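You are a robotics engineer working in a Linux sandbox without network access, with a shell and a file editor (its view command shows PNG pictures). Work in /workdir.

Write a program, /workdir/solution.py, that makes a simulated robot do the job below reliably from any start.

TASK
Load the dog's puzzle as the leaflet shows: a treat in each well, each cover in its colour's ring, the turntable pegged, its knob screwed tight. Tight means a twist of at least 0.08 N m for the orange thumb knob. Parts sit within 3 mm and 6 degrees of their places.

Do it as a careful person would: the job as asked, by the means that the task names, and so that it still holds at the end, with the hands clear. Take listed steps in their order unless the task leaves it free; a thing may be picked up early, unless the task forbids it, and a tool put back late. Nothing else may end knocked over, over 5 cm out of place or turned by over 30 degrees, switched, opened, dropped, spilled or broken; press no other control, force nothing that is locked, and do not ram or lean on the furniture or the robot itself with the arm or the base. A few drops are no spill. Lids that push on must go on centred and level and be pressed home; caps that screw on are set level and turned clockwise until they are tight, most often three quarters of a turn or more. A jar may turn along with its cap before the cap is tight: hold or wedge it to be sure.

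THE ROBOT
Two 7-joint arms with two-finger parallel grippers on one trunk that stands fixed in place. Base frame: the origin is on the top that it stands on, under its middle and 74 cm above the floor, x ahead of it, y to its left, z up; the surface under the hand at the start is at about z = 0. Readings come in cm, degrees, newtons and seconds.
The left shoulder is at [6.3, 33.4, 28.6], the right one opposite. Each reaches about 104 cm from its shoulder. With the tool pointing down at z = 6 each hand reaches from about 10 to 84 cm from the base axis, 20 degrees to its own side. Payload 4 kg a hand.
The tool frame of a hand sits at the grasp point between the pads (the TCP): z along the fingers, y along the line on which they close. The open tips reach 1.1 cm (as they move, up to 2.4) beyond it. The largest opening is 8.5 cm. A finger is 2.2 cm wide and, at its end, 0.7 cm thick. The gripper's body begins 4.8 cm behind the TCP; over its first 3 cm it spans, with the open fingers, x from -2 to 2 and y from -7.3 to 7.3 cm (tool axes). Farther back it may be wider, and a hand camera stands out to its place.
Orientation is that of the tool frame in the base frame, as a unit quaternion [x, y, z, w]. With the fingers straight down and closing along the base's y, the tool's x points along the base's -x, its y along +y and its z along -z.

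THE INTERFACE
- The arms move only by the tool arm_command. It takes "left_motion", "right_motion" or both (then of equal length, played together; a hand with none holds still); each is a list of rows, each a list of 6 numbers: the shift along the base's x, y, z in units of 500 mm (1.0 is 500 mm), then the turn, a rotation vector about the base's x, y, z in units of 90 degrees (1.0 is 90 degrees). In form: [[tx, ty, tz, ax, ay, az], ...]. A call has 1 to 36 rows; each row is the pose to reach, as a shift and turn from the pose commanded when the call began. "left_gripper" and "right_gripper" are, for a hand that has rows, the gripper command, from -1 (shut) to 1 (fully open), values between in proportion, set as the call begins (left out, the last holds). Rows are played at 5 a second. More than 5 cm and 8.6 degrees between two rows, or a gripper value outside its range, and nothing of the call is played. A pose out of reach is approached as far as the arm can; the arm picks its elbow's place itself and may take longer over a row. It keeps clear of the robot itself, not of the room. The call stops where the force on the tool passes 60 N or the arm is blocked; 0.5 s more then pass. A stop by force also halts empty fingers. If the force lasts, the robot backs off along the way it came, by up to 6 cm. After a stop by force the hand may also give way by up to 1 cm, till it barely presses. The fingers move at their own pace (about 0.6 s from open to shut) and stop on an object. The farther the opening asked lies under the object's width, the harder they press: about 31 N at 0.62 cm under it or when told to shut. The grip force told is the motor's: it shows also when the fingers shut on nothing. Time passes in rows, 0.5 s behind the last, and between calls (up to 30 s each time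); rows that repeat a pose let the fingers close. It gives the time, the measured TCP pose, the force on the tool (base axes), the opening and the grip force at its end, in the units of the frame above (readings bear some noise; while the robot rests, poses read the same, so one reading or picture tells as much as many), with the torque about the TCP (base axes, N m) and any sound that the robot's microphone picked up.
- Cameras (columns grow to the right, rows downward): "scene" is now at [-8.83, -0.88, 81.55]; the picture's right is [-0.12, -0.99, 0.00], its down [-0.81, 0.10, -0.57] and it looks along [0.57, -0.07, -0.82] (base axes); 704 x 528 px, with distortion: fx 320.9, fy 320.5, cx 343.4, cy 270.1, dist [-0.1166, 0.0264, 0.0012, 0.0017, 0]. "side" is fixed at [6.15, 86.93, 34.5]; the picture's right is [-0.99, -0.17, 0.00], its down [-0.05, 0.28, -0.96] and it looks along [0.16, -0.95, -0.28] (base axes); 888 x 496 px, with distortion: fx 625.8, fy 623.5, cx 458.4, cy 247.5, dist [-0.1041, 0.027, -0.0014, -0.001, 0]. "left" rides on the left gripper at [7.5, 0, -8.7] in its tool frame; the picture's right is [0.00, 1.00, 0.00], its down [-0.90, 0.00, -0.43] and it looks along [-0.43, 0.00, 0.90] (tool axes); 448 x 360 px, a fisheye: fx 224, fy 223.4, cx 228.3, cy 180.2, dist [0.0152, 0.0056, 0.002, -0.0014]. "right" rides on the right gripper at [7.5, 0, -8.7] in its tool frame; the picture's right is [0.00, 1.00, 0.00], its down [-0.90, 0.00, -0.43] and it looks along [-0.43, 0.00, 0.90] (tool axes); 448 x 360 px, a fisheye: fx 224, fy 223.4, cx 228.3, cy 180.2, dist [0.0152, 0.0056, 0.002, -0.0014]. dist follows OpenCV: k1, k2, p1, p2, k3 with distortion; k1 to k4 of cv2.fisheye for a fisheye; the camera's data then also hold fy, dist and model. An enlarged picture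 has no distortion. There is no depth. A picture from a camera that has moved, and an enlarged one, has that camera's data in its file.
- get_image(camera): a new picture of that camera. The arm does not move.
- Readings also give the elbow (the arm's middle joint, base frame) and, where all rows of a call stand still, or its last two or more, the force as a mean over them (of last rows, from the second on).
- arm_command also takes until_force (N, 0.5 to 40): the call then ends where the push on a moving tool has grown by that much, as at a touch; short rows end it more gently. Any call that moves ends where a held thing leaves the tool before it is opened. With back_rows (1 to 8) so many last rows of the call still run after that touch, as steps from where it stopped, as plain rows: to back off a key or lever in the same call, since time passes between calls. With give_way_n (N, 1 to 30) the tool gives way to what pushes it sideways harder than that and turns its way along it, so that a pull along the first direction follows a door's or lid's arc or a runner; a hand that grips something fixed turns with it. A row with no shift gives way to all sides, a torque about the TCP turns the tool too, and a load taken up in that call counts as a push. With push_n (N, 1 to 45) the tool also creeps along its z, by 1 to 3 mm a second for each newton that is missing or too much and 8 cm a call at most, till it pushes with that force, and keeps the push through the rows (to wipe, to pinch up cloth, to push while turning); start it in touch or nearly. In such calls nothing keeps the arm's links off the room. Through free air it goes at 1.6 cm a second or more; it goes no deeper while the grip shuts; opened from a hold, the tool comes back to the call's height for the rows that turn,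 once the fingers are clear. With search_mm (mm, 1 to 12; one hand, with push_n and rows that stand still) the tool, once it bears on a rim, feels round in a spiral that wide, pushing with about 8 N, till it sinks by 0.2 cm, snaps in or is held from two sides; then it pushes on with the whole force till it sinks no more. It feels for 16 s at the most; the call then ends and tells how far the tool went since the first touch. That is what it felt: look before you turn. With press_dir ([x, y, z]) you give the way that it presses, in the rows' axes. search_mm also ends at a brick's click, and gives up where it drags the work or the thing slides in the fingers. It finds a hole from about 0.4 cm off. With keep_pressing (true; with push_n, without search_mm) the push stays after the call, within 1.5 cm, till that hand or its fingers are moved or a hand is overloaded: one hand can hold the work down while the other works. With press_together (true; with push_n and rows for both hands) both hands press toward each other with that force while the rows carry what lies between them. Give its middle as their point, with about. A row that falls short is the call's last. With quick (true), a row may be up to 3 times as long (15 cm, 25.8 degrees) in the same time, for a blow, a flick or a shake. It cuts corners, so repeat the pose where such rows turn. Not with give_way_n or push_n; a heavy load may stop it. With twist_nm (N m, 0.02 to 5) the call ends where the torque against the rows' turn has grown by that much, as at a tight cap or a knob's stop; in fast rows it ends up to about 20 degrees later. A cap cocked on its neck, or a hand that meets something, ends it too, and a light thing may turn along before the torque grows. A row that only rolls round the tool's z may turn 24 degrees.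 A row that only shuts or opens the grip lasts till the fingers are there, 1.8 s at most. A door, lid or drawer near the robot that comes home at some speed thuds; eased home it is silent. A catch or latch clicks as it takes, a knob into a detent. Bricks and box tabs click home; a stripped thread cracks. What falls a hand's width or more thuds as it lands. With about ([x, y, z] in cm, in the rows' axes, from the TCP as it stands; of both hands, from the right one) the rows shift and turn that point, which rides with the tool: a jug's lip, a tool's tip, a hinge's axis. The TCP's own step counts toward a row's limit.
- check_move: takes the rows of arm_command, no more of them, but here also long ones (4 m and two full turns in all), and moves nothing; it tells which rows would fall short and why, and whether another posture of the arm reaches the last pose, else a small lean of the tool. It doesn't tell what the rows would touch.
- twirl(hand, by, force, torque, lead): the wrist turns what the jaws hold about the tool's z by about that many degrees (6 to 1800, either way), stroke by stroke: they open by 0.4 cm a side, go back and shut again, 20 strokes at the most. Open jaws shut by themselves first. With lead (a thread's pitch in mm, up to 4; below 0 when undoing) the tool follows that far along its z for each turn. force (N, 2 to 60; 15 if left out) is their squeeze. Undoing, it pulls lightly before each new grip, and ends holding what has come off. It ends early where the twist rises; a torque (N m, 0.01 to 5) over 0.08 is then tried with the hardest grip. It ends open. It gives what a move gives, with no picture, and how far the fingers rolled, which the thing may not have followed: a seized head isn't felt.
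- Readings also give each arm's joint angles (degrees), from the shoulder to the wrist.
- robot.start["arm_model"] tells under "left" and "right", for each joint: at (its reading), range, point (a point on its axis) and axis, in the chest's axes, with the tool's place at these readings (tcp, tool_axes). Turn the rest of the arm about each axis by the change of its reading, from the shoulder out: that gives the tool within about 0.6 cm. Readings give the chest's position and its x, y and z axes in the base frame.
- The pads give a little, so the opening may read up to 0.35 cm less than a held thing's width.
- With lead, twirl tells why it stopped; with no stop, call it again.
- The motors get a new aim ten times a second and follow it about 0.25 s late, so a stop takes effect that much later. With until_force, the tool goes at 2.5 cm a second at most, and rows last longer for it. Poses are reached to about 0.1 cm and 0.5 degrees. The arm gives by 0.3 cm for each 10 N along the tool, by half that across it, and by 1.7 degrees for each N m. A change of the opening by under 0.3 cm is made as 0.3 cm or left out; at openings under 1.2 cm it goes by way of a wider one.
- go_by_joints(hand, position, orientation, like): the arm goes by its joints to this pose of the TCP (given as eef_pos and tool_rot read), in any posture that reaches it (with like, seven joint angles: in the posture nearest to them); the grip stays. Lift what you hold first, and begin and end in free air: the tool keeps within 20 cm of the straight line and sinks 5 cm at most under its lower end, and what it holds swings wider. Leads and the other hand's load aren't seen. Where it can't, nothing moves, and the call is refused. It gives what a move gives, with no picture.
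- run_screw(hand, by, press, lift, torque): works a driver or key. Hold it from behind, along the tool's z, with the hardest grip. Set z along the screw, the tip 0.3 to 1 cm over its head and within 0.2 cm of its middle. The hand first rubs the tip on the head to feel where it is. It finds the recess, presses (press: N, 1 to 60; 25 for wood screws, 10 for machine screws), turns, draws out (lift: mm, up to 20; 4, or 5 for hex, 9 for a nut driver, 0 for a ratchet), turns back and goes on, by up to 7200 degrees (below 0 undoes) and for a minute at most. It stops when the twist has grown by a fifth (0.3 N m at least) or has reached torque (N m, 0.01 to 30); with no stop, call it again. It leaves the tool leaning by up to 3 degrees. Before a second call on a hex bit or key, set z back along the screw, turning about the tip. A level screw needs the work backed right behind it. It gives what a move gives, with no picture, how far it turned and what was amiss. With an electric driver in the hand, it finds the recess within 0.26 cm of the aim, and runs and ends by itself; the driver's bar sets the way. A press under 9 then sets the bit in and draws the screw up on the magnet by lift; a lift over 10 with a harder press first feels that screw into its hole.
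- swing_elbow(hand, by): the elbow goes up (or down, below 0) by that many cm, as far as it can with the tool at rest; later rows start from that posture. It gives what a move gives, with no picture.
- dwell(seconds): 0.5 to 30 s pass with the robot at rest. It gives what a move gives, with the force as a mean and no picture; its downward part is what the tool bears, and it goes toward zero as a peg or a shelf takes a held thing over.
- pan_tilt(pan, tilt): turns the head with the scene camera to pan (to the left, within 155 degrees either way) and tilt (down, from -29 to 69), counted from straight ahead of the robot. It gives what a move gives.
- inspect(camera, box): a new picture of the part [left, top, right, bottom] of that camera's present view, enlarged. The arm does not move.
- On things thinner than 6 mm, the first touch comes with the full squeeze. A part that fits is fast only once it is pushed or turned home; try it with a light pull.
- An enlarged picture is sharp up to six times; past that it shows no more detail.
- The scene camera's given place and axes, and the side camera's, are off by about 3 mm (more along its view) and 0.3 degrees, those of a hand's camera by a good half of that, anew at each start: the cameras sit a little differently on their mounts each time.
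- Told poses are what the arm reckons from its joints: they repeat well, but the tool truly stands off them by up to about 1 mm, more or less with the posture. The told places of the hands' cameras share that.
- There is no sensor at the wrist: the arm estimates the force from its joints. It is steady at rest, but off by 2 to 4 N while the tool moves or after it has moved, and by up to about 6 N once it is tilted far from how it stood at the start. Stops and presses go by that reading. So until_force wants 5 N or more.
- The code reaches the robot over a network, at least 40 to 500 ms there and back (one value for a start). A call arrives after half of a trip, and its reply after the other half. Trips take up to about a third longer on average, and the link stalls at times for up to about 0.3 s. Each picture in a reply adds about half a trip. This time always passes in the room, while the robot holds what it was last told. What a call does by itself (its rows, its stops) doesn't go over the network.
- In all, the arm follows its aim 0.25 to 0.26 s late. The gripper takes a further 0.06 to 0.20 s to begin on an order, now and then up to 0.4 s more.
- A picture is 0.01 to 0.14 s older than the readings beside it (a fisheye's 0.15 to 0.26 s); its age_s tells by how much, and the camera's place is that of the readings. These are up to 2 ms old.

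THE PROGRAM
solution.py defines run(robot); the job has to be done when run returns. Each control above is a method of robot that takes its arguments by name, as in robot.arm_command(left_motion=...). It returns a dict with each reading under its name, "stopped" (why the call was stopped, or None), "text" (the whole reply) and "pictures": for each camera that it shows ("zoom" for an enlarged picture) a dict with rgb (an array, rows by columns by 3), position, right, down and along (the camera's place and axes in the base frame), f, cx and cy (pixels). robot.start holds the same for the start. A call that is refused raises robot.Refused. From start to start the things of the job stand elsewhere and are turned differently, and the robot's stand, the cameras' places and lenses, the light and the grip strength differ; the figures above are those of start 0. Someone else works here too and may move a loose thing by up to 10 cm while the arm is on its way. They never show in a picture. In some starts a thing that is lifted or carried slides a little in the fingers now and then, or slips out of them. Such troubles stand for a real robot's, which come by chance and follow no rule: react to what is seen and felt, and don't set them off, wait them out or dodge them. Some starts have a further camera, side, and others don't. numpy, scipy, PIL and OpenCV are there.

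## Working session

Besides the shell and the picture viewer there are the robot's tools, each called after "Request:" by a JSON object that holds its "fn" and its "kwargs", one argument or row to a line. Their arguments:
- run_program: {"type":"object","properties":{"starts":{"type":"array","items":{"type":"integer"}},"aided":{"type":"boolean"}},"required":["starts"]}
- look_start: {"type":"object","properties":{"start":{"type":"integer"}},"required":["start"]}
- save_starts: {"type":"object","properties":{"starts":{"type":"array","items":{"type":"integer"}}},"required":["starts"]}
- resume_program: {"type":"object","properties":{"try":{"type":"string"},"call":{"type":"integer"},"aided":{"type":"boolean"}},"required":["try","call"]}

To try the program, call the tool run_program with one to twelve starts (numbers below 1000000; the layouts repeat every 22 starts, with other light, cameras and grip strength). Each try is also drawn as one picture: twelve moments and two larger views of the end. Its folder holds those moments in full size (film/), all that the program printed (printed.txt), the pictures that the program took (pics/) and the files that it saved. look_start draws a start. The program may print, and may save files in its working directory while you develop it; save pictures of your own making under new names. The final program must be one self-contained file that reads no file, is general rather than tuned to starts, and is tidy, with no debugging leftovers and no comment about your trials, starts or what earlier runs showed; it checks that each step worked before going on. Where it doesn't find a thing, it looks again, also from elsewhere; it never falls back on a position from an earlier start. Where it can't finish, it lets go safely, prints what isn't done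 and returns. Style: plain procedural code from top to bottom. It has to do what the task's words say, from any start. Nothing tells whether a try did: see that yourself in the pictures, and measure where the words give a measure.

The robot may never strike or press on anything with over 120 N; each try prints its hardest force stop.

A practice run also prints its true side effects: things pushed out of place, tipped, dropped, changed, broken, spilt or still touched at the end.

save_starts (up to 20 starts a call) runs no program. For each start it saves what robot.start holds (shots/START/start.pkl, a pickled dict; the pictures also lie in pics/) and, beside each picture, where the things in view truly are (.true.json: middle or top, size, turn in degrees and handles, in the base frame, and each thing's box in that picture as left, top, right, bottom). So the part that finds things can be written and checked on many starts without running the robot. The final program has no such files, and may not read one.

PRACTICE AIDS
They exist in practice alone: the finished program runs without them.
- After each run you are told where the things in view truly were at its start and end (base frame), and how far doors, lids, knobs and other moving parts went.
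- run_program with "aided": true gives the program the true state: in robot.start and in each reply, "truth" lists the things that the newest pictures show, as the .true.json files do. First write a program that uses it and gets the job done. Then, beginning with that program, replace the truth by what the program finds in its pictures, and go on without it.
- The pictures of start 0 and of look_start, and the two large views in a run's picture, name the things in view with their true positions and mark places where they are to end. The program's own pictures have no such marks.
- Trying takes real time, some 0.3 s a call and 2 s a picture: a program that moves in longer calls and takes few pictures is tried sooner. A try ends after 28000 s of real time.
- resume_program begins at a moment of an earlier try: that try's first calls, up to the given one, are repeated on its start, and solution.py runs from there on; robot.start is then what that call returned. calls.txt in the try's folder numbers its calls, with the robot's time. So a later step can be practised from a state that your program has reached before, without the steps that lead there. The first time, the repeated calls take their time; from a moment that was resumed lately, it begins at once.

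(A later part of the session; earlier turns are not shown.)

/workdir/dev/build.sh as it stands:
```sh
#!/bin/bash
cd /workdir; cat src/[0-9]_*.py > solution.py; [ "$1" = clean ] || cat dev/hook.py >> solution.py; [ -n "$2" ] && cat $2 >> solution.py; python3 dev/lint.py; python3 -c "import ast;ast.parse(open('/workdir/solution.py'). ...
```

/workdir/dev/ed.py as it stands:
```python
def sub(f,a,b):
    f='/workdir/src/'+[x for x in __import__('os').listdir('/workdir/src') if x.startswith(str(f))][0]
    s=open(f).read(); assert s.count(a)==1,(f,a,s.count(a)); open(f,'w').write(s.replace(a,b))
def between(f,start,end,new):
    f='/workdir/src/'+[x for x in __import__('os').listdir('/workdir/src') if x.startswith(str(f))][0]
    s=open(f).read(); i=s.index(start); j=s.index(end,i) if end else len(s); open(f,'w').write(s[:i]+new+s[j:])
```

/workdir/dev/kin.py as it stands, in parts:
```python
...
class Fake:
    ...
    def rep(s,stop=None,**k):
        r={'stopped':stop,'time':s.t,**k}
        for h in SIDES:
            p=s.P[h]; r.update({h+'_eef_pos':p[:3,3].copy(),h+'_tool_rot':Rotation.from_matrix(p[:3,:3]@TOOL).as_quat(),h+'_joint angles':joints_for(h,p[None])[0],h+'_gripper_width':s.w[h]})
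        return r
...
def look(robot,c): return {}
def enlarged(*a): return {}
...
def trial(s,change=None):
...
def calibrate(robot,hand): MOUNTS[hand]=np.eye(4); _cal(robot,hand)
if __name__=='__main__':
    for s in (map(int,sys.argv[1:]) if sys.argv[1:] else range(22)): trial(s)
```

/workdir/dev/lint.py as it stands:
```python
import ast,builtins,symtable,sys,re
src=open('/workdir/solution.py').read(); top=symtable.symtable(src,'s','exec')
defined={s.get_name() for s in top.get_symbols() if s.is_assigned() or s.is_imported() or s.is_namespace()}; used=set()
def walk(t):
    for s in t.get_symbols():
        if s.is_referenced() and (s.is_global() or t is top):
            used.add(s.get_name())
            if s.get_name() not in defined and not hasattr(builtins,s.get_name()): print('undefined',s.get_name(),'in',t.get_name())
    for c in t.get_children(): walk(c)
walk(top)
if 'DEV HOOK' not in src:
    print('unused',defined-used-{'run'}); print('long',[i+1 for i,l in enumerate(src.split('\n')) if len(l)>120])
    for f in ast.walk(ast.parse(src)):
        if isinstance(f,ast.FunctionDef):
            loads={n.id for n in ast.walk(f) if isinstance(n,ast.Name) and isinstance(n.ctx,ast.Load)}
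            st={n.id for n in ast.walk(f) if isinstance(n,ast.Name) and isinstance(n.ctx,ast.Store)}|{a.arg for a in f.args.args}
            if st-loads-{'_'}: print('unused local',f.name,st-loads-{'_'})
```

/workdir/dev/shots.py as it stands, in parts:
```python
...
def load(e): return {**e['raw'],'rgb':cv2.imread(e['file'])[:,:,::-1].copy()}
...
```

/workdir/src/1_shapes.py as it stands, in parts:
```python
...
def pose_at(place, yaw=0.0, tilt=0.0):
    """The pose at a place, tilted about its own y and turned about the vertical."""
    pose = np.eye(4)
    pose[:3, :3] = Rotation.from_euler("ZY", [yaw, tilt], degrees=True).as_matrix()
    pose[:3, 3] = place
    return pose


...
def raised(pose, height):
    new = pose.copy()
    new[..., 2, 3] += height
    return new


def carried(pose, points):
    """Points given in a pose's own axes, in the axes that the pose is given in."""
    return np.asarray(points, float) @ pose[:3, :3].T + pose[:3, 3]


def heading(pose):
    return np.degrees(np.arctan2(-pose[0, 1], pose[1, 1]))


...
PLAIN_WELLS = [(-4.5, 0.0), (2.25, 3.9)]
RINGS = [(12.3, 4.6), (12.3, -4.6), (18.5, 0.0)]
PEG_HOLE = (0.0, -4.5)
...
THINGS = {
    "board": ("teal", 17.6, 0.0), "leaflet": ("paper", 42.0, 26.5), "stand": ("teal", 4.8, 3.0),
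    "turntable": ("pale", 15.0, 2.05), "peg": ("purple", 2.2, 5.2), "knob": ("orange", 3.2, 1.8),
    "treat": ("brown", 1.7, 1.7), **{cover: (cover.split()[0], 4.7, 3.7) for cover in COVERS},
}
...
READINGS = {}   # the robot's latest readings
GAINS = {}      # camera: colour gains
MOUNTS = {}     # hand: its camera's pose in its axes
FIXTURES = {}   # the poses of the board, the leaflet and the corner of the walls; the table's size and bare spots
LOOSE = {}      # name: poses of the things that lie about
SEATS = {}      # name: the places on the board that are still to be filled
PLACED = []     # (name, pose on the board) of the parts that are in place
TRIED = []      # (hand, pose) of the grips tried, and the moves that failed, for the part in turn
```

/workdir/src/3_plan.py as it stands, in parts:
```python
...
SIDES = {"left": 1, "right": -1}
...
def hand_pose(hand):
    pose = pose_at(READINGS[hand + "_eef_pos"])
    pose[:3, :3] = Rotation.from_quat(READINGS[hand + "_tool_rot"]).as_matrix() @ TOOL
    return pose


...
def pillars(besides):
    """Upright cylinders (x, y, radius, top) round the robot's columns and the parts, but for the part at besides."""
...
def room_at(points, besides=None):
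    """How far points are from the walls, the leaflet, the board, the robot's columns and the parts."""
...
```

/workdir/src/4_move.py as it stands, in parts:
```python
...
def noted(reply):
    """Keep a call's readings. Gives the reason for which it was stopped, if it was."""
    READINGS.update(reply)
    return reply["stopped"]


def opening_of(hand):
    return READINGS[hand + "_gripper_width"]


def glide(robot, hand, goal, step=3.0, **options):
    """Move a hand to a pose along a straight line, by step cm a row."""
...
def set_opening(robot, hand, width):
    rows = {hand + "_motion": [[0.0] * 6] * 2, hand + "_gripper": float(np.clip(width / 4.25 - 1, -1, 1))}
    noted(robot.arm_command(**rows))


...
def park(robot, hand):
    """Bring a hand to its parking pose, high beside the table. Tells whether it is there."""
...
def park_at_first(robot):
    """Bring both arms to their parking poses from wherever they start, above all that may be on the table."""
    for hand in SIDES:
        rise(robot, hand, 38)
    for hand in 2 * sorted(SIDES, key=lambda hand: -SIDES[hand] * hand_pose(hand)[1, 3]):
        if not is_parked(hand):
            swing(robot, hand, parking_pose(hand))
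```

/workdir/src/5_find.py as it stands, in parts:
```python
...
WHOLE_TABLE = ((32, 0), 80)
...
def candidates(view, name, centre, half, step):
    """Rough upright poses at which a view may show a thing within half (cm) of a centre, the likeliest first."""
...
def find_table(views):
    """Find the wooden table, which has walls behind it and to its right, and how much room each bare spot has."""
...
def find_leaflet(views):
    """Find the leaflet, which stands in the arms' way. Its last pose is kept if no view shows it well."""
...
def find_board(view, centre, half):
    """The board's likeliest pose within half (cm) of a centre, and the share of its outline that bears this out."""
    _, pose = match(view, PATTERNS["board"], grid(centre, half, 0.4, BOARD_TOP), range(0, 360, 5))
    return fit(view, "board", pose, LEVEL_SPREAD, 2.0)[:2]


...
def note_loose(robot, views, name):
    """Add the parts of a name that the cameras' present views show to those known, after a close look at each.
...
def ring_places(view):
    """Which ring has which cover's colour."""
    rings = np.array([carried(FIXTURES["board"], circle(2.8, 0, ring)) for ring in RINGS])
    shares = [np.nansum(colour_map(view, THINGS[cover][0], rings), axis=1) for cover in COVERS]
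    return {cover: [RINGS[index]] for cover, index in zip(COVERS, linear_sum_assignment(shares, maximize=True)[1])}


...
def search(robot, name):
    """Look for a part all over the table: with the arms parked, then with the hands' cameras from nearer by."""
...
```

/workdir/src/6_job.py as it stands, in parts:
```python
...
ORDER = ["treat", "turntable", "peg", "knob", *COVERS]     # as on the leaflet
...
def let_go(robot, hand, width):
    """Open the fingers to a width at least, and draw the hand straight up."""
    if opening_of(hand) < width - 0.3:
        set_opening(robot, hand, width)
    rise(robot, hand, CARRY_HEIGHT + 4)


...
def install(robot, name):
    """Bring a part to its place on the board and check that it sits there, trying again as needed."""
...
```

View /tmp/v.png

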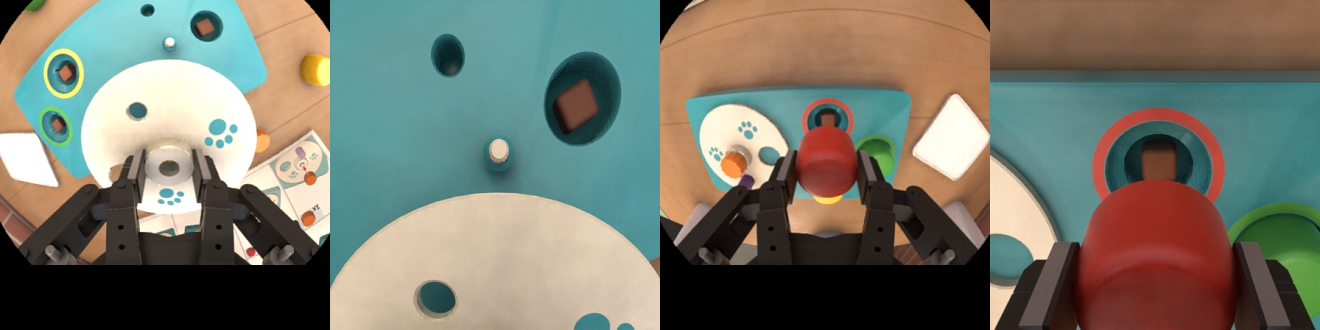

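```bash
cd /workdir && cat dev/layouts.py | head -30 | cut -c1-200; cat > dev/kinmove.py <<'E'
import sys
args=sys.argv[1:]; sys.argv=sys.argv[:1]
exec(open('/workdir/dev/kin.py').read().replace("if __name__=='__main__':","if False:").replace('if __name__=="__main__":','if False:'))
rng=np.random.default_rng(int(args[1]))
def move_board():
    b0=FIXTURES['board']
    for _ in range(200):
        a=rng.uniform(0,2*np.pi); r=rng.uniform(5,10); c=carried(b0,(6.9,0,0))
        b=pose_at(c+(r*np.cos(a),r*np.sin(a),0),heading(b0)+rng.uniform(-15,15))@pose_at((-6.9,0,0))
        out=carried(b,np.vstack([np.linspace(p,q,12) for p,q in zip([(-8.9,-8.8,0),(22.7,-8.8,0),(22.7,8.8,0),(-8.9,8.8,0)],[(22.7,-8.8,0),(22.7,8.8,0),(-8.9,8.8,0),(-8.9,-8.8,0)])])); out[:,2]=1
        FIXTURES['board']=pose_at((500,500,3.2))
        ok=room_at(out).min()>0.7
        for x,y,rad,top in pillars(None)[5:]:
            q=carried(np.linalg.inv(b),(x,y,0)); ok&=not(-9<q[0]<23 and -9<q[1]<9)
        for p in LOOSE['treat']: ok&=np.linalg.norm(out[:,:2]-p[:2,3],axis=1).min()>3.5
        if ok: FIXTURES['board']=FIX0['board']=b; OUT.append('B%s'%carried(b,(6.9,0,0))[:2].round()); return
    FIXTURES['board']=b0
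def move_parts():
    for n in ORDER[1:]:
        p0=WORLD[n][0]
        for _ in range(200):
            a=rng.uniform(0,2*np.pi); r=rng.uniform(5,10); p=pose_at(p0[:3,3]+(r*np.cos(a),r*np.sin(a),0),heading(p0)+rng.uniform(-30,30))
            if room_at(p[:3,3]+(0,0,1),LOOSE[n][0])>THINGS[n][1]/2+1.0 and all(np.linalg.norm(p[:2,3]-t[:2,3])>THINGS[n][1]/2+3.5 for t in LOOSE['treat']): WORLD[n][0]=p; LOOSE[n][0]=p.copy(); break
for s in range(22): trial(s,{'board':move_board,'parts':move_parts}[args[0]])
E
(timeout 550 python3 dev/kinmove.py board 1 > /tmp/kb.txt 2>&1 &) ; timeout 550 python3 dev/kinmove.py parts 1 > /tmp/kp.txt 2>&1; sleep 5; for f in /tmp/kb.txt /tmp/kp.txt; do echo $f $(grep -c " ok " $f); sed -e "s/'limit[^']*'//g" -e 's/tr:[LR][0-9]* [lr][0-9]* //g' $f | grep -v " ok .*\[\] $" | cut -c1-210; done
```

```text
exec(open('/workdir/dev/lib.py').read())
import json,time
NM={'red puzzle cover':'red cover','yellow puzzle cover':'yellow cover','green puzzle cover':'green cover','puzzle turntable':'turntable','locking peg':'peg','orange thumb knob':'knob','peg stand':'st
def setup(s):
    T={}
    for f in glob.glob('/workdir/shots/%d/pics/*.true.json'%s)+glob.glob('/workdir/shots/%d/pics/*.true.json'%(s+22)):
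        for t in json.load(open(f))['things']: T.setdefault((t['name'],round(t['centre'][0]/3) if t['name']=='dog treat' else 0,round(t['centre'][1]/3) if t['name']=='dog treat' else 0),t)
    LOOSE.clear(); PLACED.clear(); FIXTURES.clear(); sy=None
    for t in T.values():
        P=pose_at([*t['centre'][:2],t['foot_top_z'][0]],t['yaw'])
        if t['name'] in NM: LOOSE.setdefault(NM[t['name']],[]).append(P)
        if t['name']=='puzzle board': FIXTURES['board']=board_truth(t)
        if t['name']=='leaflet': FIXTURES['leaflet']=pose_at([*t['centre'][:2],0],t['yaw']+90)@pose_at([-9.65,0,0])
        if t['name']=='peg stand': sy=t['centre'][1]
    FIXTURES['corner']=pose_at([75,(sy or 28)-108,0])
    for h in SIDES:
        p=parking_pose(h); READINGS.update({h+'_eef_pos':p[:3,3],h+'_tool_rot':Rotation.from_matrix(p[:3,:3]@TOOL).as_quat(),h+'_joint angles':joints_for(h,p[None])[0]})
if __name__=='__main__':
  for s in range(22):
    setup(s); B=FIXTURES['board']; out=[]; t0=time.time()
    steps=[('treat',(*w,1.0)) for w in PLAIN_WELLS+RINGS]+[('turntable',(0,0,3.2)),('peg',(0,-4.5,1.35)),('knob',(0,0,6.2)),('green cover',(18.5,0,2.5)),('yellow cover',(12.3,-4.6,2.5)),('red cover',(
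    for name,g in steps:
        loc=pose_at(np.array(g)-[0,0,3.2]); goal=B@loc
        if not LOOSE.get(name): out.append('?'); continue
        pose=LOOSE[name][0]; c,h,grip=plan_move(name,pose,goal)
        o='%s%.0f/%.0f'%(h[0].upper(),lean(grip),c) if h else 'none'
        if c>15: cr,sp=plan_relay(name,pose,goal); o+='>%.0f'%cr
        out.append(name[:2]+':'+o); LOOSE[name].pop(0); PLACED.append((name,loc))
    print(s,' '.join(out),'%.1fs'%(time.time()-t0))
  q=joints_for('left',parking_pose('left')[None]); print(q,abs(poses_for('left',q)[0]-parking_pose('left')).max()); P=pose_at([30,-10,5],50,20); q=joints_for('right',P[None]); print(q,abs(poses_for('r
/tmp/kb.txt 22
/tmp/kp.txt 22
```

```bash
cd /workdir && (for k in 2 3 4; do timeout 180 python3 dev/kinmove.py board $k; done > /tmp/kb.txt 2>&1 &) ; for k in 2 3 4; do timeout 180 python3 dev/kinmove.py parts $k; done > /tmp/kp.txt 2>&1; sleep 15; for f in /tmp/kb.txt /tmp/kp.txt; do echo $f $(grep -c " ok " $f) of $(wc -l < $f); sed -e "s/'limit[^']*'//g" -e 's/tr:[LR][0-9]* [lr][0-9]* //g' $f | grep -v " ok .*\[\] $" | cut -c1-230; done; grep -c "nonudge\|>" /tmp/kb.txt /tmp/kp.txt
```

```text
/tmp/kb.txt 66 of 66
/tmp/kp.txt 66 of 66
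/tmp/kb.txt:7
/tmp/kp.txt:6
```

```bash
cd /workdir && python3 - <<'E'
exec(open('dev/ed.py').read())
between(5,'def survey(','def search(','''def parked_views(robot, pan):
    """Views of the table from the head's camera, turned by pan, and from those of the parked hands."""
    for hand in SIDES:
        set_opening(robot, hand, 8.5)
    noted(robot.pan_tilt(pan=pan, tilt=64))
    scene = look(robot, "scene")
    halves = [enlarged(robot, scene, np.array([32.0, y, 0]), 30) for y in (27, -27)]
    return [[scene, *halves]] + [[look(robot, hand)] for hand in SIDES]


def board_view(views):
    """Note the board's pose from the first of the views that shows it. Gives that view, or None."""
    for view in views:
        pose, share = find_board(view, (30, 0), 55)
        if share > 0.25:
            FIXTURES["board"] = pose
            return view
    return None


def survey(robot):
    """Look over the table, with the head turned to either side if need be, and note where everything is."""
    for pan in (0, 25, -25):
        views = parked_views(robot, pan)
        view = board_view(views)
        if view is not None:
            break
    if "board" not in FIXTURES:
        raise RuntimeError("the board was not found")
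    if not SEATS:
        find_table(views)
        SEATS.update(turntable=[(0, 0)], peg=[PEG_HOLE], knob=[(0, 0)], **ring_places(view), treat=PLAIN_WELLS + RINGS)
    find_leaflet(views)
    LOOSE.clear()
    for name in SEATS:
        LOOSE[name] = []
        note_loose(robot, views, name)
    LOOSE["stand"] = candidates(views[0], "stand", *WHOLE_TABLE, 0.2)[:2]


''')
between(6,'def run(robot):',None,'''def stand_down(robot, hand):
    """Lower what a hand may still hold till it bears, let go of it, and take the hand clear."""
    if opening_of(hand) > 1 and READINGS[hand + "_gripper_force"] > 10:
        glide(robot, hand, raised(hand_pose(hand), 2.6 - hand_pose(hand)[2, 3]), 0.5, until_force=7)
    let_go(robot, hand, min(opening_of(hand) + 0.8, 8.5))
    if "corner" in FIXTURES:
        park(robot, hand)


def run(robot):
    for store in (READINGS, GAINS, MOUNTS, FIXTURES, LOOSE, SEATS, PLACED, TRIED):
        store.clear()
    READINGS.update(robot.start)
    try:
        park_at_first(robot)
        survey(robot)
        for hand in SIDES:
            calibrate(robot, hand)
        for name in ORDER:
            while SEATS[name]:
                install(robot, name)
        print("Done: the puzzle is loaded.")
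    except Exception as trouble:    # whatever went wrong, the hands have to let go safely
        print(f"Stopped: {trouble}. Not done: {', '.join(name for name in ORDER if SEATS.get(name, True))}.")
    for hand in SIDES:
        stand_down(robot, hand)
''')
E
sed -i "s/h+'_gripper_width':s.w\[h\]})/h+'_gripper_width':s.w[h],h+'_gripper_force':0})/" dev/kin.py
python3 - <<'E'
import pickle,glob,numpy as np
held=[];free=[]
for f in sorted(glob.glob('/workdir/runs/017*/rec.pkl')):
    s,R=pickle.load(open(f,'rb')); cmd={'left':1,'right':1}
    for n,k,r in R:
        if isinstance(r,str) or 'left_gripper_force' not in r: continue
        for h in cmd:
            if h+'_gripper' in k: cmd[h]=k[h+'_gripper']
            if n=='twirl' and k['hand']==h: cmd[h]=0
            if r[h+'_gripper_width']>1: (held if cmd[h]==-1 else free).append(r[h+'_gripper_force'])
print(np.percentile(held,[0,1,50,100]),np.percentile(free,[0,50,99,100]))
E
python3 dev/kin.py 0 15 | cut -c1-80; dev/build.sh x
```

```text
[ 0.1 19.4 29.3 42.6] [0.  0.1 0.2 0.3]
0 ok t502 cpu3 tr:R8 r0 tr:R8 r0 tr:R8 r0 tr:R16 l0 tr:L16 l0 tu:R0 pe:R0 kn:L0 
15 ok t492 cpu3 tr:L0 l0 tr:L0 l0 tr:L8 l0 tr:L0 l0 tr:L8 l0 tu:R0 pe:L0 kn:L0 g
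1510 solution.py
```

Request:
{"fn": "run_program", "kwargs": {
  "starts": [134,135,136,137,138,139,140,141,142,143,144,145]
}}

```text
start 134: the program ran to its end; ended at 772 s after 458 calls; force stops 0; side effects: none; picture: runs/018_start134/film.png
truly, at the start (base frame, cm): puzzle board middle [26.5, 14.9, 3.2], turned -93.0 degrees; dog treat middle [25.9, -10.9, 1.3], turned -117.0 degrees; dog treat middle [23.1, -15.3, 1.3], turned -137.0 degrees; dog treat middle [19.8, -19.4, 1.3], turned -105.0 degrees; dog treat middle [20.2, -10.0, 1.3], turned -130.0 degrees; dog treat middle [17.0, -14.4, 1.3], turned -111.0 degrees; red puzzle cover middle [34.9, -18.3, 1.9], turned 6.0 degrees; yellow puzzle cover middle [46.0, 10.6, 1.9], turned -169.0 degrees; green puzzle cover middle [48.0, -1.3, 1.9], turned 86.0 degrees; puzzle turntable middle [34.7, 43.5, 1.0], turned -43.0 degrees; locking peg middle [48.8, 45.1, 2.6], turned -122.0 degrees; orange thumb knob middle [48.2, 22.4, 0.9], turned -174.0 degrees; leaflet middle [63.2, 17.5, 13.3], turned -86.0 degrees; treat tray middle [20.8, -13.7, 0.4], turned -125.0 degrees; peg stand middle [37.0, 57.5, 1.5], turned -90.0 degrees
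truly, at the end (base frame, cm): puzzle board middle [26.5, 14.9, 3.2], turned -93.0 degrees; dog treat middle [21.7, 9.6, 1.9], turned -94.0 degrees; dog treat middle [30.7, 19.3, 1.9], turned -93.0 degrees; dog treat middle [27.1, 26.1, 1.9], turned -93.0 degrees; dog treat middle [30.8, 9.2, 1.9], turned -94.0 degrees; dog treat middle [25.9, 3.2, 1.9], turned -95.0 degrees; red puzzle cover middle [30.8, 9.2, 4.4], turned 34.0 degrees; yellow puzzle cover middle [21.7, 9.7, 4.4], turned -127.0 degrees; green puzzle cover middle [25.9, 3.3, 4.4], turned 113.0 degrees; puzzle turntable middle [26.9, 21.7, 4.2], turned -93.0 degrees; locking peg middle [22.4, 21.9, 4.1], turned 145.0 degrees; orange thumb knob middle [26.9, 21.7, 6.3], turned -85.0 degrees
Done: the puzzle is loaded.
sim 771.5 real 1665 calls 458

start 135: the program ran to its end; ended at 792 s after 436 calls; force stops 0; side effects: none; picture: runs/018_start135/film.png
truly, at the start (base frame, cm): puzzle board middle [26.1, -1.3, 3.2], turned -97.0 degrees; dog treat middle [30.3, -24.6, 1.3], turned -76.0 degrees; dog treat middle [31.0, -29.8, 1.3], turned -96.0 degrees; dog treat middle [31.3, -35.0, 1.3], turned -64.0 degrees; dog treat middle [25.4, -27.7, 1.3], turned -89.0 degrees; dog treat middle [25.8, -33.0, 1.3], turned -70.0 degrees; red puzzle cover middle [7.6, -21.7, 1.9], turned -68.0 degrees; yellow puzzle cover middle [45.9, -7.1, 1.9], turned 44.0 degrees; green puzzle cover middle [46.4, -25.3, 1.9], turned -53.0 degrees; puzzle turntable middle [20.6, 37.0, 1.0], turned 171.0 degrees; locking peg middle [34.1, 21.7, 2.6], turned 39.0 degrees; orange thumb knob middle [44.4, 8.0, 0.9], turned 50.0 degrees; leaflet middle [62.7, -2.2, 13.3], turned -91.0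 degrees; treat tray middle [28.2, -30.1, 0.4], turned -84.0 degrees; peg stand middle [37.0, 37.5, 1.5], turned -90.0 degrees
truly, at the end (base frame, cm): puzzle board middle [26.0, -1.3, 3.2], turned -97.0 degrees; dog treat middle [20.8, -6.2, 1.9], turned -95.0 degrees; dog treat middle [27.4, 9.9, 1.9], turned -97.0 degrees; dog treat middle [30.5, 2.8, 1.9], turned -7.0 degrees; dog treat middle [29.9, -7.2, 1.9], turned -97.0 degrees; dog treat middle [24.6, -12.8, 1.9], turned -97.0 degrees; red puzzle cover middle [29.9, -7.2, 4.4], turned -45.0 degrees; yellow puzzle cover middle [20.8, -6.2, 4.4], turned 82.0 degrees; green puzzle cover middle [24.6, -12.8, 4.4], turned -15.0 degrees; puzzle turntable middle [26.9, 5.5, 4.2], turned -97.0 degrees; locking peg middle [22.4, 6.1, 4.1], turned 17.0 degrees; orange thumb knob middle [26.9, 5.5, 6.3], turned 164.0 degrees
Done: the puzzle is loaded.
sim 791.8 real 1697 calls 436

start 136: the program ran to its end; ended at 839 s after 465 calls; force stops 0; side effects: none; picture: runs/018_start136/film.png
truly, at the start (base frame, cm): puzzle board middle [31.4, 2.4, 3.2], turned 6.0 degrees; dog treat middle [26.5, -19.4, 1.3], turned -92.0 degrees; dog treat middle [25.8, -24.6, 1.3], turned -112.0 degrees; dog treat middle [24.6, -29.7, 1.3], turned -80.0 degrees; dog treat middle [20.9, -21.0, 1.3], turned -105.0 degrees; dog treat middle [19.9, -26.3, 1.3], turned -86.0 degrees; red puzzle cover middle [45.5, -24.7, 1.9], turned 43.0 degrees; yellow puzzle cover middle [45.9, 24.5, 1.9], turned -65.0 degrees; green puzzle cover middle [48.3, -36.3, 1.9], turned 4.0 degrees; puzzle turntable middle [29.2, 27.9, 1.0], turned -108.0 degrees; locking peg middle [34.4, 42.0, 2.6], turned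 -67.0 degrees; orange thumb knob middle [48.5, 35.8, 0.9], turned -58.0 degrees; leaflet middle [63.4, 7.4, 13.3], turned -89.0 degrees; treat tray middle [23.0, -24.1, 0.4], turned -100.0 degrees
truly, at the end (base frame, cm): puzzle board middle [31.3, 2.5, 3.2], turned 6.0 degrees; dog treat middle [43.0, 3.7, 1.9], turned -86.0 degrees; dog treat middle [36.5, 7.6, 1.9], turned -83.0 degrees; dog treat middle [20.1, 1.4, 1.9], turned -83.0 degrees; dog treat middle [26.5, 5.9, 1.9], turned -87.0 degrees; dog treat middle [37.3, -1.6, 1.9], turned -85.0 degrees; red puzzle cover middle [36.3, 7.5, 4.4], turned 79.0 degrees; yellow puzzle cover middle [37.2, -1.5, 4.4], turned -74.0 degrees; green puzzle cover middle [42.9, 3.6, 4.4], turned 54.0 degrees; puzzle turntable middle [24.6, 1.8, 4.2], turned 6.0 degrees; locking peg middle [25.1, -2.7, 4.1], turned -152.0 degrees; orange thumb knob middle [24.6, 1.8, 6.3], turned -110.0 degrees
Done: the puzzle is loaded.
sim 838.4 real 1725 calls 465

start 137: the program ran to its end; ended at 889 s after 476 calls; force stops 0; side effects: none; picture: runs/018_start137/film.png
truly, at the start (base frame, cm): puzzle board middle [26.1, 8.9, 3.2], turned 111.0 degrees; dog treat middle [27.3, -17.3, 1.3], turned -64.0 degrees; dog treat middle [29.0, -22.2, 1.3], turned -84.0 degrees; dog treat middle [30.3, -27.2, 1.3], turned -52.0 degrees; dog treat middle [23.1, -21.3, 1.3], turned -77.0 degrees; dog treat middle [24.6, -26.4, 1.3], turned -58.0 degrees; red puzzle cover middle [42.9, -28.2, 1.9], turned 153.0 degrees; yellow puzzle cover middle [42.2, 32.2, 1.9], turned -175.0 degrees; green puzzle cover middle [46.2, -1.6, 1.9], turned -149.0 degrees; puzzle turntable middle [21.1, 36.8, 1.0],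 turned -93.0 degrees; locking peg middle [54.5, 32.3, 2.6], turned 168.0 degrees; orange thumb knob middle [43.8, 5.8, 0.9], turned 5.0 degrees; leaflet middle [61.6, 5.1, 13.3], turned -92.0 degrees; treat tray middle [26.4, -23.0, 0.4], turned -72.0 degrees; peg stand middle [37.0, 47.5, 1.5], turned -90.0 degrees
truly, at the end (base frame, cm): puzzle board middle [26.1, 8.9, 3.2], turned 111.0 degrees; dog treat middle [21.8, 19.7, 1.9], turned -69.0 degrees; dog treat middle [19.8, 12.4, 1.9], turned -69.0 degrees; dog treat middle [30.1, -1.7, 1.9], turned -69.0 degrees; dog treat middle [24.1, 3.3, 1.9], turned -70.0 degrees; dog treat middle [28.4, 15.8, 1.9], turned 21.0 degrees; red puzzle cover middle [19.9, 12.4, 4.4], turned -139.0 degrees; yellow puzzle cover middle [28.4, 15.7, 4.4], turned 147.0 degrees; green puzzle cover middle [21.9, 19.8, 4.4], turned -114.0 degrees; puzzle turntable middle [28.5, 2.6, 4.2], turned 111.0 degrees; locking peg middle [32.8, 4.2, 4.1], turned 160.0 degrees; orange thumb knob middle [28.6, 2.6, 6.3], turned -2.0 degrees
Done: the puzzle is loaded.
sim 889.1 real 1762 calls 476

start 138: the program ran to its end; ended at 1031 s after 639 calls; force stops 0; side effects: none; picture: runs/018_start138/film.png
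truly, at the start (base frame, cm): puzzle board middle [28.0, -15.0, 3.2], turned -85.0 degrees; dog treat middle [27.9, -42.5, 1.3], turned -108.0 degrees; dog treat middle [25.8, -47.3, 1.3], turned -128.0 degrees; dog treat middle [23.3, -51.8, 1.3], turned -96.0 degrees; dog treat middle [22.1, -42.5, 1.3], turned -121.0 degrees; dog treat middle [19.7, -47.3, 1.3], turned -102.0 degrees; red puzzle cover middle [38.6, -58.4, 1.9], turned 133.0 degrees; yellow puzzle cover middle [51.0, 19.1, 1.9], turned -174.0 degrees; green puzzle cover middle [45.5, -32.7, 1.9], turned 138.0 degrees; puzzle turntable middle [15.1, 15.8, 1.0], turned -117.0 degrees; locking peg middle [46.8, -10.6, 2.6], turned 4.0 degrees; orange thumb knob middle [46.2, 33.5, 0.9], turned 139.0 degrees; treat tray middle [23.3, -46.1, 0.4], turned -116.0 degrees; leaflet middle [62.9, -13.5, 13.3], turned -90.0 degrees
truly, at the end (base frame, cm): puzzle board middle [28.0, -14.9, 3.2], turned -85.0 degrees; dog treat middle [31.6, -10.1, 1.9], turned -85.0 degrees; dog treat middle [26.8, -3.6, 1.9], turned 5.0 degrees; dog treat middle [24.0, -20.8, 1.9], turned 4.0 degrees; dog treat middle [33.1, -20.0, 1.9], turned -84.0 degrees; dog treat middle [29.1, -26.5, 1.9], turned -85.0 degrees; red puzzle cover middle [33.1, -20.0, 4.4], turned -161.0 degrees; yellow puzzle cover middle [24.0, -20.8, 4.4], turned 131.0 degrees; green puzzle cover middle [29.1, -26.6, 4.4], turned 159.0 degrees; puzzle turntable middle [27.3, -8.1, 4.2], turned -84.0 degrees; locking peg middle [22.9, -8.5, 4.1], turned 70.0 degrees; orange thumb knob middle [27.3, -8.1, 6.3], turned 130.0 degrees
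Done: the puzzle is loaded.
sim 1031.3 real 2107 calls 639

start 139: the program ran to its end; ended at 727 s after 472 calls; force stops 0; side effects: none; picture: runs/018_start139/film.png
truly, at the start (base frame, cm): puzzle board middle [25.3, 6.2, 3.2], turned -153.0 degrees; dog treat middle [26.3, -16.2, 1.3], turned -83.0 degrees; dog treat middle [26.4, -21.5, 1.3], turned -103.0 degrees; dog treat middle [26.0, -26.6, 1.3], turned -71.0 degrees; dog treat middle [21.0, -18.7, 1.3], turned -96.0 degrees; dog treat middle [20.8, -24.1, 1.3], turned -77.0 degrees; red puzzle cover middle [41.3, -13.2, 1.9], turned -79.0 degrees; yellow puzzle cover middle [42.5, 30.2, 1.9], turned 35.0 degrees; green puzzle cover middle [48.7, -8.4, 1.9], turned -82.0 degrees; puzzle turntable middle [28.4, 31.3, 1.0], turned -173.0 degrees; locking peg middle [63.1, 38.2, 2.6], turned 37.0 degrees; orange thumb knob middle [29.7, 43.9, 0.9], turned 107.0 degrees; leaflet middle [63.6, 4.8, 13.3], turned -92.0 degrees; treat tray middle [23.6, -21.4, 0.4], turned -91.0 degrees; peg stand middle [37.0, 47.5, 1.5], turned -90.0 degrees
truly, at the end (base frame, cm): puzzle board middle [25.3, 6.2, 3.2], turned -153.0 degrees; dog treat middle [18.4, 7.8, 1.9], turned -60.0 degrees; dog treat middle [22.6, -0.4, 1.9], turned -63.0 degrees; dog treat middle [35.4, 11.4, 1.9], turned 24.0 degrees; dog treat middle [31.2, 4.7, 1.9], turned -63.0 degrees; dog treat middle [15.0, 0.9, 1.9], turned -62.0 degrees; red puzzle cover middle [22.5, -0.4, 4.4], turned -96.0 degrees; yellow puzzle cover middle [18.3, 7.8, 4.4], turned -28.0 degrees; green puzzle cover middle [15.0, 0.8, 4.4], turned -69.0 degrees; puzzle turntable middle [31.4, 9.3, 4.2], turned -153.0 degrees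; locking peg middle [29.4, 13.3, 4.1], turned -11.0 degrees; orange thumb knob middle [31.4, 9.3, 6.3], turned 106.0 degrees
Done: the puzzle is loaded.
sim 727.1 real 1660 calls 472

start 140: the program ran to its end; ended at 818 s after 497 calls; force stops 0; side effects: none; picture: runs/018_start140/film.png
truly, at the start (base frame, cm): puzzle board middle [19.1, 3.3, 3.2], turned -107.0 degrees; dog treat middle [26.0, -21.0, 1.3], turned -65.0 degrees; dog treat middle [27.7, -25.9, 1.3], turned -85.0 degrees; dog treat middle [28.9, -31.0, 1.3], turned -53.0 degrees; dog treat middle [21.7, -24.9, 1.3], turned -78.0 degrees; dog treat middle [23.2, -30.1, 1.3], turned -59.0 degrees; red puzzle cover middle [47.3, -22.4, 1.9], turned 131.0 degrees; yellow puzzle cover middle [42.0, -3.6, 1.9], turned 23.0 degrees; green puzzle cover middle [42.8, -12.3, 1.9], turned 58.0 degrees; puzzle turntable middle [22.4, 35.6, 1.0], turned 150.0 degrees; locking peg middle [55.0, 30.7, 2.6], turned -100.0 degrees; orange thumb knob middle [49.5, 27.7, 0.9], turned -39.0 degrees; leaflet middle [63.5, 1.2, 13.3], turned -90.0 degrees; peg stand middle [37.0, 42.5, 1.5], turned -90.0 degrees; treat tray middle [25.0, -26.7, 0.4], turned -73.0 degrees
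truly, at the end (base frame, cm): puzzle board middle [19.1, 3.5, 3.2], turned -106.0 degrees; dog treat middle [15.7, -7.8, 1.9], turned -107.0 degrees; dog treat middle [21.9, -3.1, 1.9], turned -108.0 degrees; dog treat middle [22.4, 14.2, 1.9], turned -12.0 degrees; dog treat middle [13.3, -0.5, 1.9], turned -106.0 degrees; dog treat middle [24.1, 6.7, 1.9], turned -16.0 degrees; red puzzle cover middle [22.0, -3.1, 4.4], turned 130.0 degrees; yellow puzzle cover middle [13.2, -0.5, 4.4], turned 81.0 degrees; green puzzle cover middle [15.8, -7.8, 4.4], turned 27.0 degrees; puzzle turntable middle [21.0, 10.0, 4.2], turned -106.0 degrees; locking peg middle [16.8, 11.3, 4.1], turned -162.0 degrees; orange thumb knob middle [21.0, 10.0, 6.3], turned -53.0 degrees
Done: the puzzle is loaded.
sim 818.1 real 1750 calls 497

start 141: the program ran to its end; ended at 756 s after 454 calls; force stops 0; side effects: none; picture: runs/018_start141/film.png
truly, at the start (base frame, cm): puzzle board middle [20.4, -6.0, 3.2], turned -89.0 degrees; dog treat middle [27.7, -31.4, 1.3], turned -111.0 degrees; dog treat middle [25.3, -36.0, 1.3], turned -131.0 degrees; dog treat middle [22.6, -40.4, 1.3], turned -99.0 degrees; dog treat middle [21.9, -31.1, 1.3], turned -124.0 degrees; dog treat middle [19.2, -35.8, 1.3], turned -105.0 degrees; red puzzle cover middle [37.7, -39.9, 1.9], turned -159.0 degrees; yellow puzzle cover middle [41.4, -6.4, 1.9], turned -149.0 degrees; green puzzle cover middle [37.2, -18.9, 1.9], turned -158.0 degrees; puzzle turntable middle [24.9, 22.6, 1.0], turned 82.0 degrees; locking peg middle [17.7, 40.9, 2.6], turned 61.0 degrees; orange thumb knob middle [36.8, 23.1, 0.9], turned 3.0 degrees; leaflet middle [57.8, -4.8, 13.3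], turned -85.0 degrees; treat tray middle [22.9, -34.7, 0.4], turned -119.0 degrees
truly, at the end (base frame, cm): puzzle board middle [20.5, -6.0, 3.2], turned -89.0 degrees; dog treat middle [20.4, 5.3, 1.9], turned -89.0 degrees; dog treat middle [15.9, -11.5, 1.9], turned -90.0 degrees; dog treat middle [25.2, -11.5, 1.9], turned -87.0 degrees; dog treat middle [24.2, -1.4, 1.9], turned -89.0 degrees; dog treat middle [20.8, -17.6, 1.9], turned -90.0 degrees; red puzzle cover middle [25.2, -11.4, 4.4], turned -94.0 degrees; yellow puzzle cover middle [16.0, -11.6, 4.4], turned 179.0 degrees; green puzzle cover middle [20.7, -17.7, 4.4], turned -170.0 degrees; puzzle turntable middle [20.4, 0.8, 4.2], turned -88.0 degrees; locking peg middle [15.9, 0.7, 4.1], turned 78.0 degrees; orange thumb knob middle [20.4, 0.8, 6.3], turned 111.0 degrees
Done: the puzzle is loaded.
sim 756.1 real 1625 calls 454

start 142: the program ran to its end; ended at 898 s after 629 calls; force stops 0; side effects: none; picture: runs/018_start142/film.png
truly, at the start (base frame, cm): puzzle board middle [26.8, -10.2, 3.2], turned -102.0 degrees; dog treat middle [30.7, -36.2, 1.3], turned -79.0 degrees; dog treat middle [31.2, -41.4, 1.3], turned -99.0 degrees; dog treat middle [31.1, -46.6, 1.3], turned -67.0 degrees; dog treat middle [25.6, -39.0, 1.3], turned -92.0 degrees; dog treat middle [25.8, -44.4, 1.3], turned -73.0 degrees; red puzzle cover middle [15.6, -40.3, 1.9], turned 29.0 degrees; yellow puzzle cover middle [44.9, -10.2, 1.9], turned 118.0 degrees; green puzzle cover middle [51.0, -31.2, 1.9], turned -160.0 degrees; puzzle turntable middle [19.6, 17.5, 1.0], turned -87.0 degrees; locking peg middle [44.3, 34.3, 2.6], turned 126.0 degrees; orange thumb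 knob middle [40.6, 14.7, 0.9], turned -172.0 degrees; leaflet middle [64.7, -5.6, 13.3], turned -90.0 degrees; treat tray middle [28.4, -41.5, 0.4], turned -87.0 degrees
truly, at the end (base frame, cm): puzzle board middle [26.7, -10.2, 3.2], turned -101.0 degrees; dog treat middle [31.4, -6.6, 1.9], turned -101.0 degrees; dog treat middle [30.1, -16.4, 1.9], turned -11.0 degrees; dog treat middle [24.4, -21.5, 1.9], turned -12.0 degrees; dog treat middle [21.1, -14.7, 1.9], turned -103.0 degrees; dog treat middle [29.0, 0.9, 1.9], turned 79.0 degrees; red puzzle cover middle [30.2, -16.5, 4.4], turned 107.0 degrees; yellow puzzle cover middle [21.2, -14.7, 4.4], turned 92.0 degrees; green puzzle cover middle [24.4, -21.7, 4.4], turned -97.0 degrees; puzzle turntable middle [28.2, -3.5, 4.2], turned -101.0 degrees; locking peg middle [23.7, -2.6, 4.1], turned 137.0 degrees; orange thumb knob middle [28.1, -3.5, 6.3], turned -118.0 degrees
Done: the puzzle is loaded.
sim 898.4 real 1870 calls 629

start 143: the program ran to its end; ended at 685 s after 428 calls; force stops 0; side effects: none; picture: runs/018_start143/film.png
truly, at the start (base frame, cm): puzzle board middle [32.9, 10.5, 3.2], turned 173.0 degrees; dog treat middle [29.6, -5.4, 1.3], turned -76.0 degrees; dog treat middle [30.3, -10.6, 1.3], turned -96.0 degrees; dog treat middle [30.6, -15.8, 1.3], turned -64.0 degrees; dog treat middle [24.7, -8.4, 1.3], turned -89.0 degrees; dog treat middle [25.1, -13.8, 1.3], turned -70.0 degrees; red puzzle cover middle [49.3, -13.9, 1.9], turned -99.0 degrees; yellow puzzle cover middle [20.4, 26.9, 1.9], turned 27.0 degrees; green puzzle cover middle [46.3, -24.8, 1.9], turned -152.0 degrees; puzzle turntable middle [21.5, 51.1, 1.0], turned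 134.0 degrees; locking peg middle [38.9, 45.9, 2.6], turned 81.0 degrees; orange thumb knob middle [56.1, 48.5, 0.9], turned -115.0 degrees; leaflet middle [61.1, 19.3, 13.3], turned -90.0 degrees; treat tray middle [27.6, -10.9, 0.4], turned -84.0 degrees; peg stand middle [37.0, 57.5, 1.5], turned -90.0 degrees
truly, at the end (base frame, cm): puzzle board middle [32.9, 10.5, 3.2], turned 173.0 degrees; dog treat middle [36.9, 6.1, 1.9], turned -8.0 degrees; dog treat middle [21.2, 11.9, 1.9], turned -97.0 degrees; dog treat middle [44.1, 9.1, 1.9], turned -7.0 degrees; dog treat middle [27.9, 15.7, 1.9], turned -97.0 degrees; dog treat middle [26.8, 6.6, 1.9], turned -96.0 degrees; red puzzle cover middle [26.8, 6.6, 4.4], turned -61.0 degrees; yellow puzzle cover middle [27.9, 15.8, 4.4], turned 20.0 degrees; green puzzle cover middle [21.3, 11.9, 4.4], turned -99.0 degrees; puzzle turntable middle [39.6, 9.7, 4.2], turned 174.0 degrees; locking peg middle [40.1, 14.2, 4.1], turned 23.0 degrees; orange thumb knob middle [39.6, 9.7, 6.3], turned -166.0 degrees
Done: the puzzle is loaded.
sim 685.0 real 1613 calls 428

start 144: the program ran to its end; ended at 878 s after 483 calls; force stops 0; side effects: none; picture: runs/018_start144/film.png
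truly, at the start (base frame, cm): puzzle board middle [30.4, -2.4, 3.2], turned 167.0 degrees; dog treat middle [28.8, -29.7, 1.3], turned -95.0 degrees; dog treat middle [27.8, -34.8, 1.3], turned -115.0 degrees; dog treat middle [26.4, -39.8, 1.3], turned -83.0 degrees; dog treat middle [23.2, -31.0, 1.3], turned -108.0 degrees; dog treat middle [21.9, -36.2, 1.3], turned -89.0 degrees; red puzzle cover middle [38.1, -32.2, 1.9], turned 68.0 degrees; yellow puzzle cover middle [52.9, 29.9, 1.9], turned 113.0 degrees; green puzzle cover middle [40.0, -19.4, 1.9], turned 16.0 degrees; puzzle turntable middle [20.7, 20.0, 1.0], turned 85.0 degrees; locking peg middle [54.6, 42.1, 2.6], turned -98.0 degrees; orange thumb knob middle [39.6, 30.3, 0.9], turned 90.0 degrees; leaflet middle [63.8, -2.3, 13.3], turned -88.0 degrees; treat tray middle [25.1, -34.2, 0.4], turned -103.0 degrees
truly, at the end (base frame, cm): puzzle board middle [30.4, -2.3, 3.2], turned 167.0 degrees; dog treat middle [25.9, 3.3, 1.9], turned -102.0 degrees; dog treat middle [19.0, 0.2, 1.9], turned -101.0 degrees; dog treat middle [41.4, -4.8, 1.9], turned -103.0 degrees; dog treat middle [24.0, -5.5, 1.9], turned -103.0 degrees; dog treat middle [34.1, -7.1, 1.9], turned -102.0 degrees; red puzzle cover middle [24.0, -5.6, 4.4], turned 130.0 degrees; yellow puzzle cover middle [25.9, 3.4, 4.4], turned 71.0 degrees; green puzzle cover middle [18.9, 0.3, 4.4], turned 64.0 degrees; puzzle turntable middle [37.0, -3.8, 4.2], turned 167.0 degrees; locking peg middle [38.0, 0.5, 4.1], turned -154.0 degrees; orange thumb knob middle [37.0, -3.8, 6.3], turned 155.0 degrees
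Done: the puzzle is loaded.
sim 877.5 real 1887 calls 483

start 145: the program ran to its end; ended at 798 s after 474 calls; force stops 0; side effects: none; picture: runs/018_start145/film.png
truly, at the start (base frame, cm): puzzle board middle [27.7, -16.1, 3.2], turned -88.0 degrees; dog treat middle [30.0, -39.6, 1.3], turned -85.0 degrees; dog treat middle [29.9, -44.9, 1.3], turned -105.0 degrees; dog treat middle [29.3, -50.0, 1.3], turned -73.0 degrees; dog treat middle [24.7, -41.9, 1.3], turned -98.0 degrees; dog treat middle [24.3, -47.3, 1.3], turned -79.0 degrees; red puzzle cover middle [43.4, -38.7, 1.9], turned -103.0 degrees; yellow puzzle cover middle [54.3, 18.0, 1.9], turned -48.0 degrees; green puzzle cover middle [10.0, -43.1, 1.9], turned 44.0 degrees; puzzle turntable middle [17.0, 12.6, 1.0], turned -93.0 degrees; locking peg middle [36.0, 4.7, 2.6], turned 16.0 degrees; orange thumb knob middle [43.8, -1.2, 0.9], turned -149.0 degrees; leaflet middle [61.2, -14.0, 13.3], turned -86.0 degrees; treat tray middle [27.1, -44.7, 0.4], turned -93.0 degrees
truly, at the end (base frame, cm): puzzle board middle [27.7, -16.1, 3.2], turned -88.0 degrees; dog treat middle [23.5, -21.7, 1.9], turned 3.0 degrees; dog treat middle [31.3, -11.4, 1.9], turned -88.0 degrees; dog treat middle [28.2, -27.8, 1.9], turned 2.0 degrees; dog treat middle [32.6, -21.4, 1.9], turned -88.0 degrees; dog treat middle [27.2, -4.8, 1.9], turned 94.0 degrees; red puzzle cover middle [32.5, -21.4, 4.4], turned -70.0 degrees; yellow puzzle cover middle [23.4, -21.8, 4.4], turned -106.0 degrees; green puzzle cover middle [28.2, -27.8, 4.4], turned 122.0 degrees; puzzle turntable middle [27.4, -9.3, 4.2], turned -88.0 degrees; locking peg middle [22.9, -9.4, 4.1], turned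 18.0 degrees; orange thumb knob middle [27.4, -9.3, 6.3], turned -130.0 degrees
Done: the puzzle is loaded.
sim 797.4 real 1824 calls 474
```

```bash
cd /workdir && cp -r src backup/src_018; for d in runs/017* runs/018*; do n=$(grep -c "!!\|>> slide\|lowered False\|approached None\|search_mm\|picked None" $d/log.txt); [ $n -gt 0 ] && echo "== $d" && grep -h "!!\|>> slide\|lowered False\|approached None\|search_mm\|picked None\|left the tool" $d/log.txt | sed -e 's/  */ /g' -e 's/\[[^]]*\]//g' | cut -c1-70 | tr '\n' '|' | cut -c1-700 && echo; done
```

```text
== runs/017_start122
290 447.6 . go_ l  w 0.00 F   STOP stopped (left hand): the held thing|290 448.5 !! GO FAILED left <38.11 0.49 14.94 y-72.8 l0.4>|291 450.2 !! ASTRAY peg None|330 514.3 . arm l {'push_n': 8, 'search_mm': 4}  w 2.16 F   STOP stopp|

== runs/017_start124
297 370.8 . go_ r  w 0.00 F   STOP stopped (right hand): the held thin|297 375.1 !! GO FAILED right <13.85 -6.14 14.90 y26.1 l0.0>|298 376.3 !! ASTRAY peg None|332 409.5 >> slide right <14.71 10.10 4.59 y74.6 l0.0> <14.06 12.51 4.|380 484.6 !! ASTRAY peg None|524 818.1 . go_ l  w 0.00 F   STOP stopped (left hand): the held thing|524 819.9 !! GO FAILED left <15.92 -18.29 12.85 y-49.8 l0.3>|526 822.2 !! ASTRAY yellow cover None|

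== runs/017_start125
130 194.3 approached None|

== runs/017_start127
146 221.7 >> slide right <16.22 10.13 5.10 y75.0 l0.0> <16.21 10.21 6.|

== runs/017_start129
224 271.3 !! REFUSED go_by_joints it found no way there; nothing moved|241 290.9 approached None|

== runs/017_start133
248 323.9 approached None|

== runs/018_start136
 90 151.2 >> slide left <20.12 1.14 5.10 y-0.0 l0.0> <20.04 1.12 6.10 |

== runs/018_start138
244 331.9 approached None|249 336.9 !! ASTRAY treat None|278 367.1 approached None|307 397.0 approached None|315 411.2 approached None|

== runs/018_start139
 96 135.6 approached None|

== runs/018_start140
148 214.9 >> slide left <21.77 -3.25 5.10 y-15.0 l0.0> <22.00 -3.23 6.|234 314.1 >> slide left <15.75 -7.88 5.10 y-105.0 l0.0> <15.74 -7.78 6|

== runs/018_start142
274 326.9 . arm r  w 0.00 F   STOP stopped in row 7 (right hand): the |276 330.9 !! ASTRAY turntable None|308 359.6 approached None|327 376.6 . arm r  w 0.00 F   STOP stopped in row 6 (right hand): the |329 380.6 !! ASTRAY turntable None|401 458.5 . go_ l  w 0.00 F   STOP stopped (left hand): the held thing|401 460.3 !! GO FAILED left <23.71 -2.47 14.93 y-41.6 l0.1>|402 461.7 !! ASTRAY peg None|455 522.2 . arm r {'push_n': 8, 'search_mm': 4}  w 2.16 F   STOP stopp|

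== runs/018_start144
292 430.7 . arm l {'push_n': 8, 'search_mm': 4}  w 2.16 F   STOP stopp|350 696.7 approached None|
```

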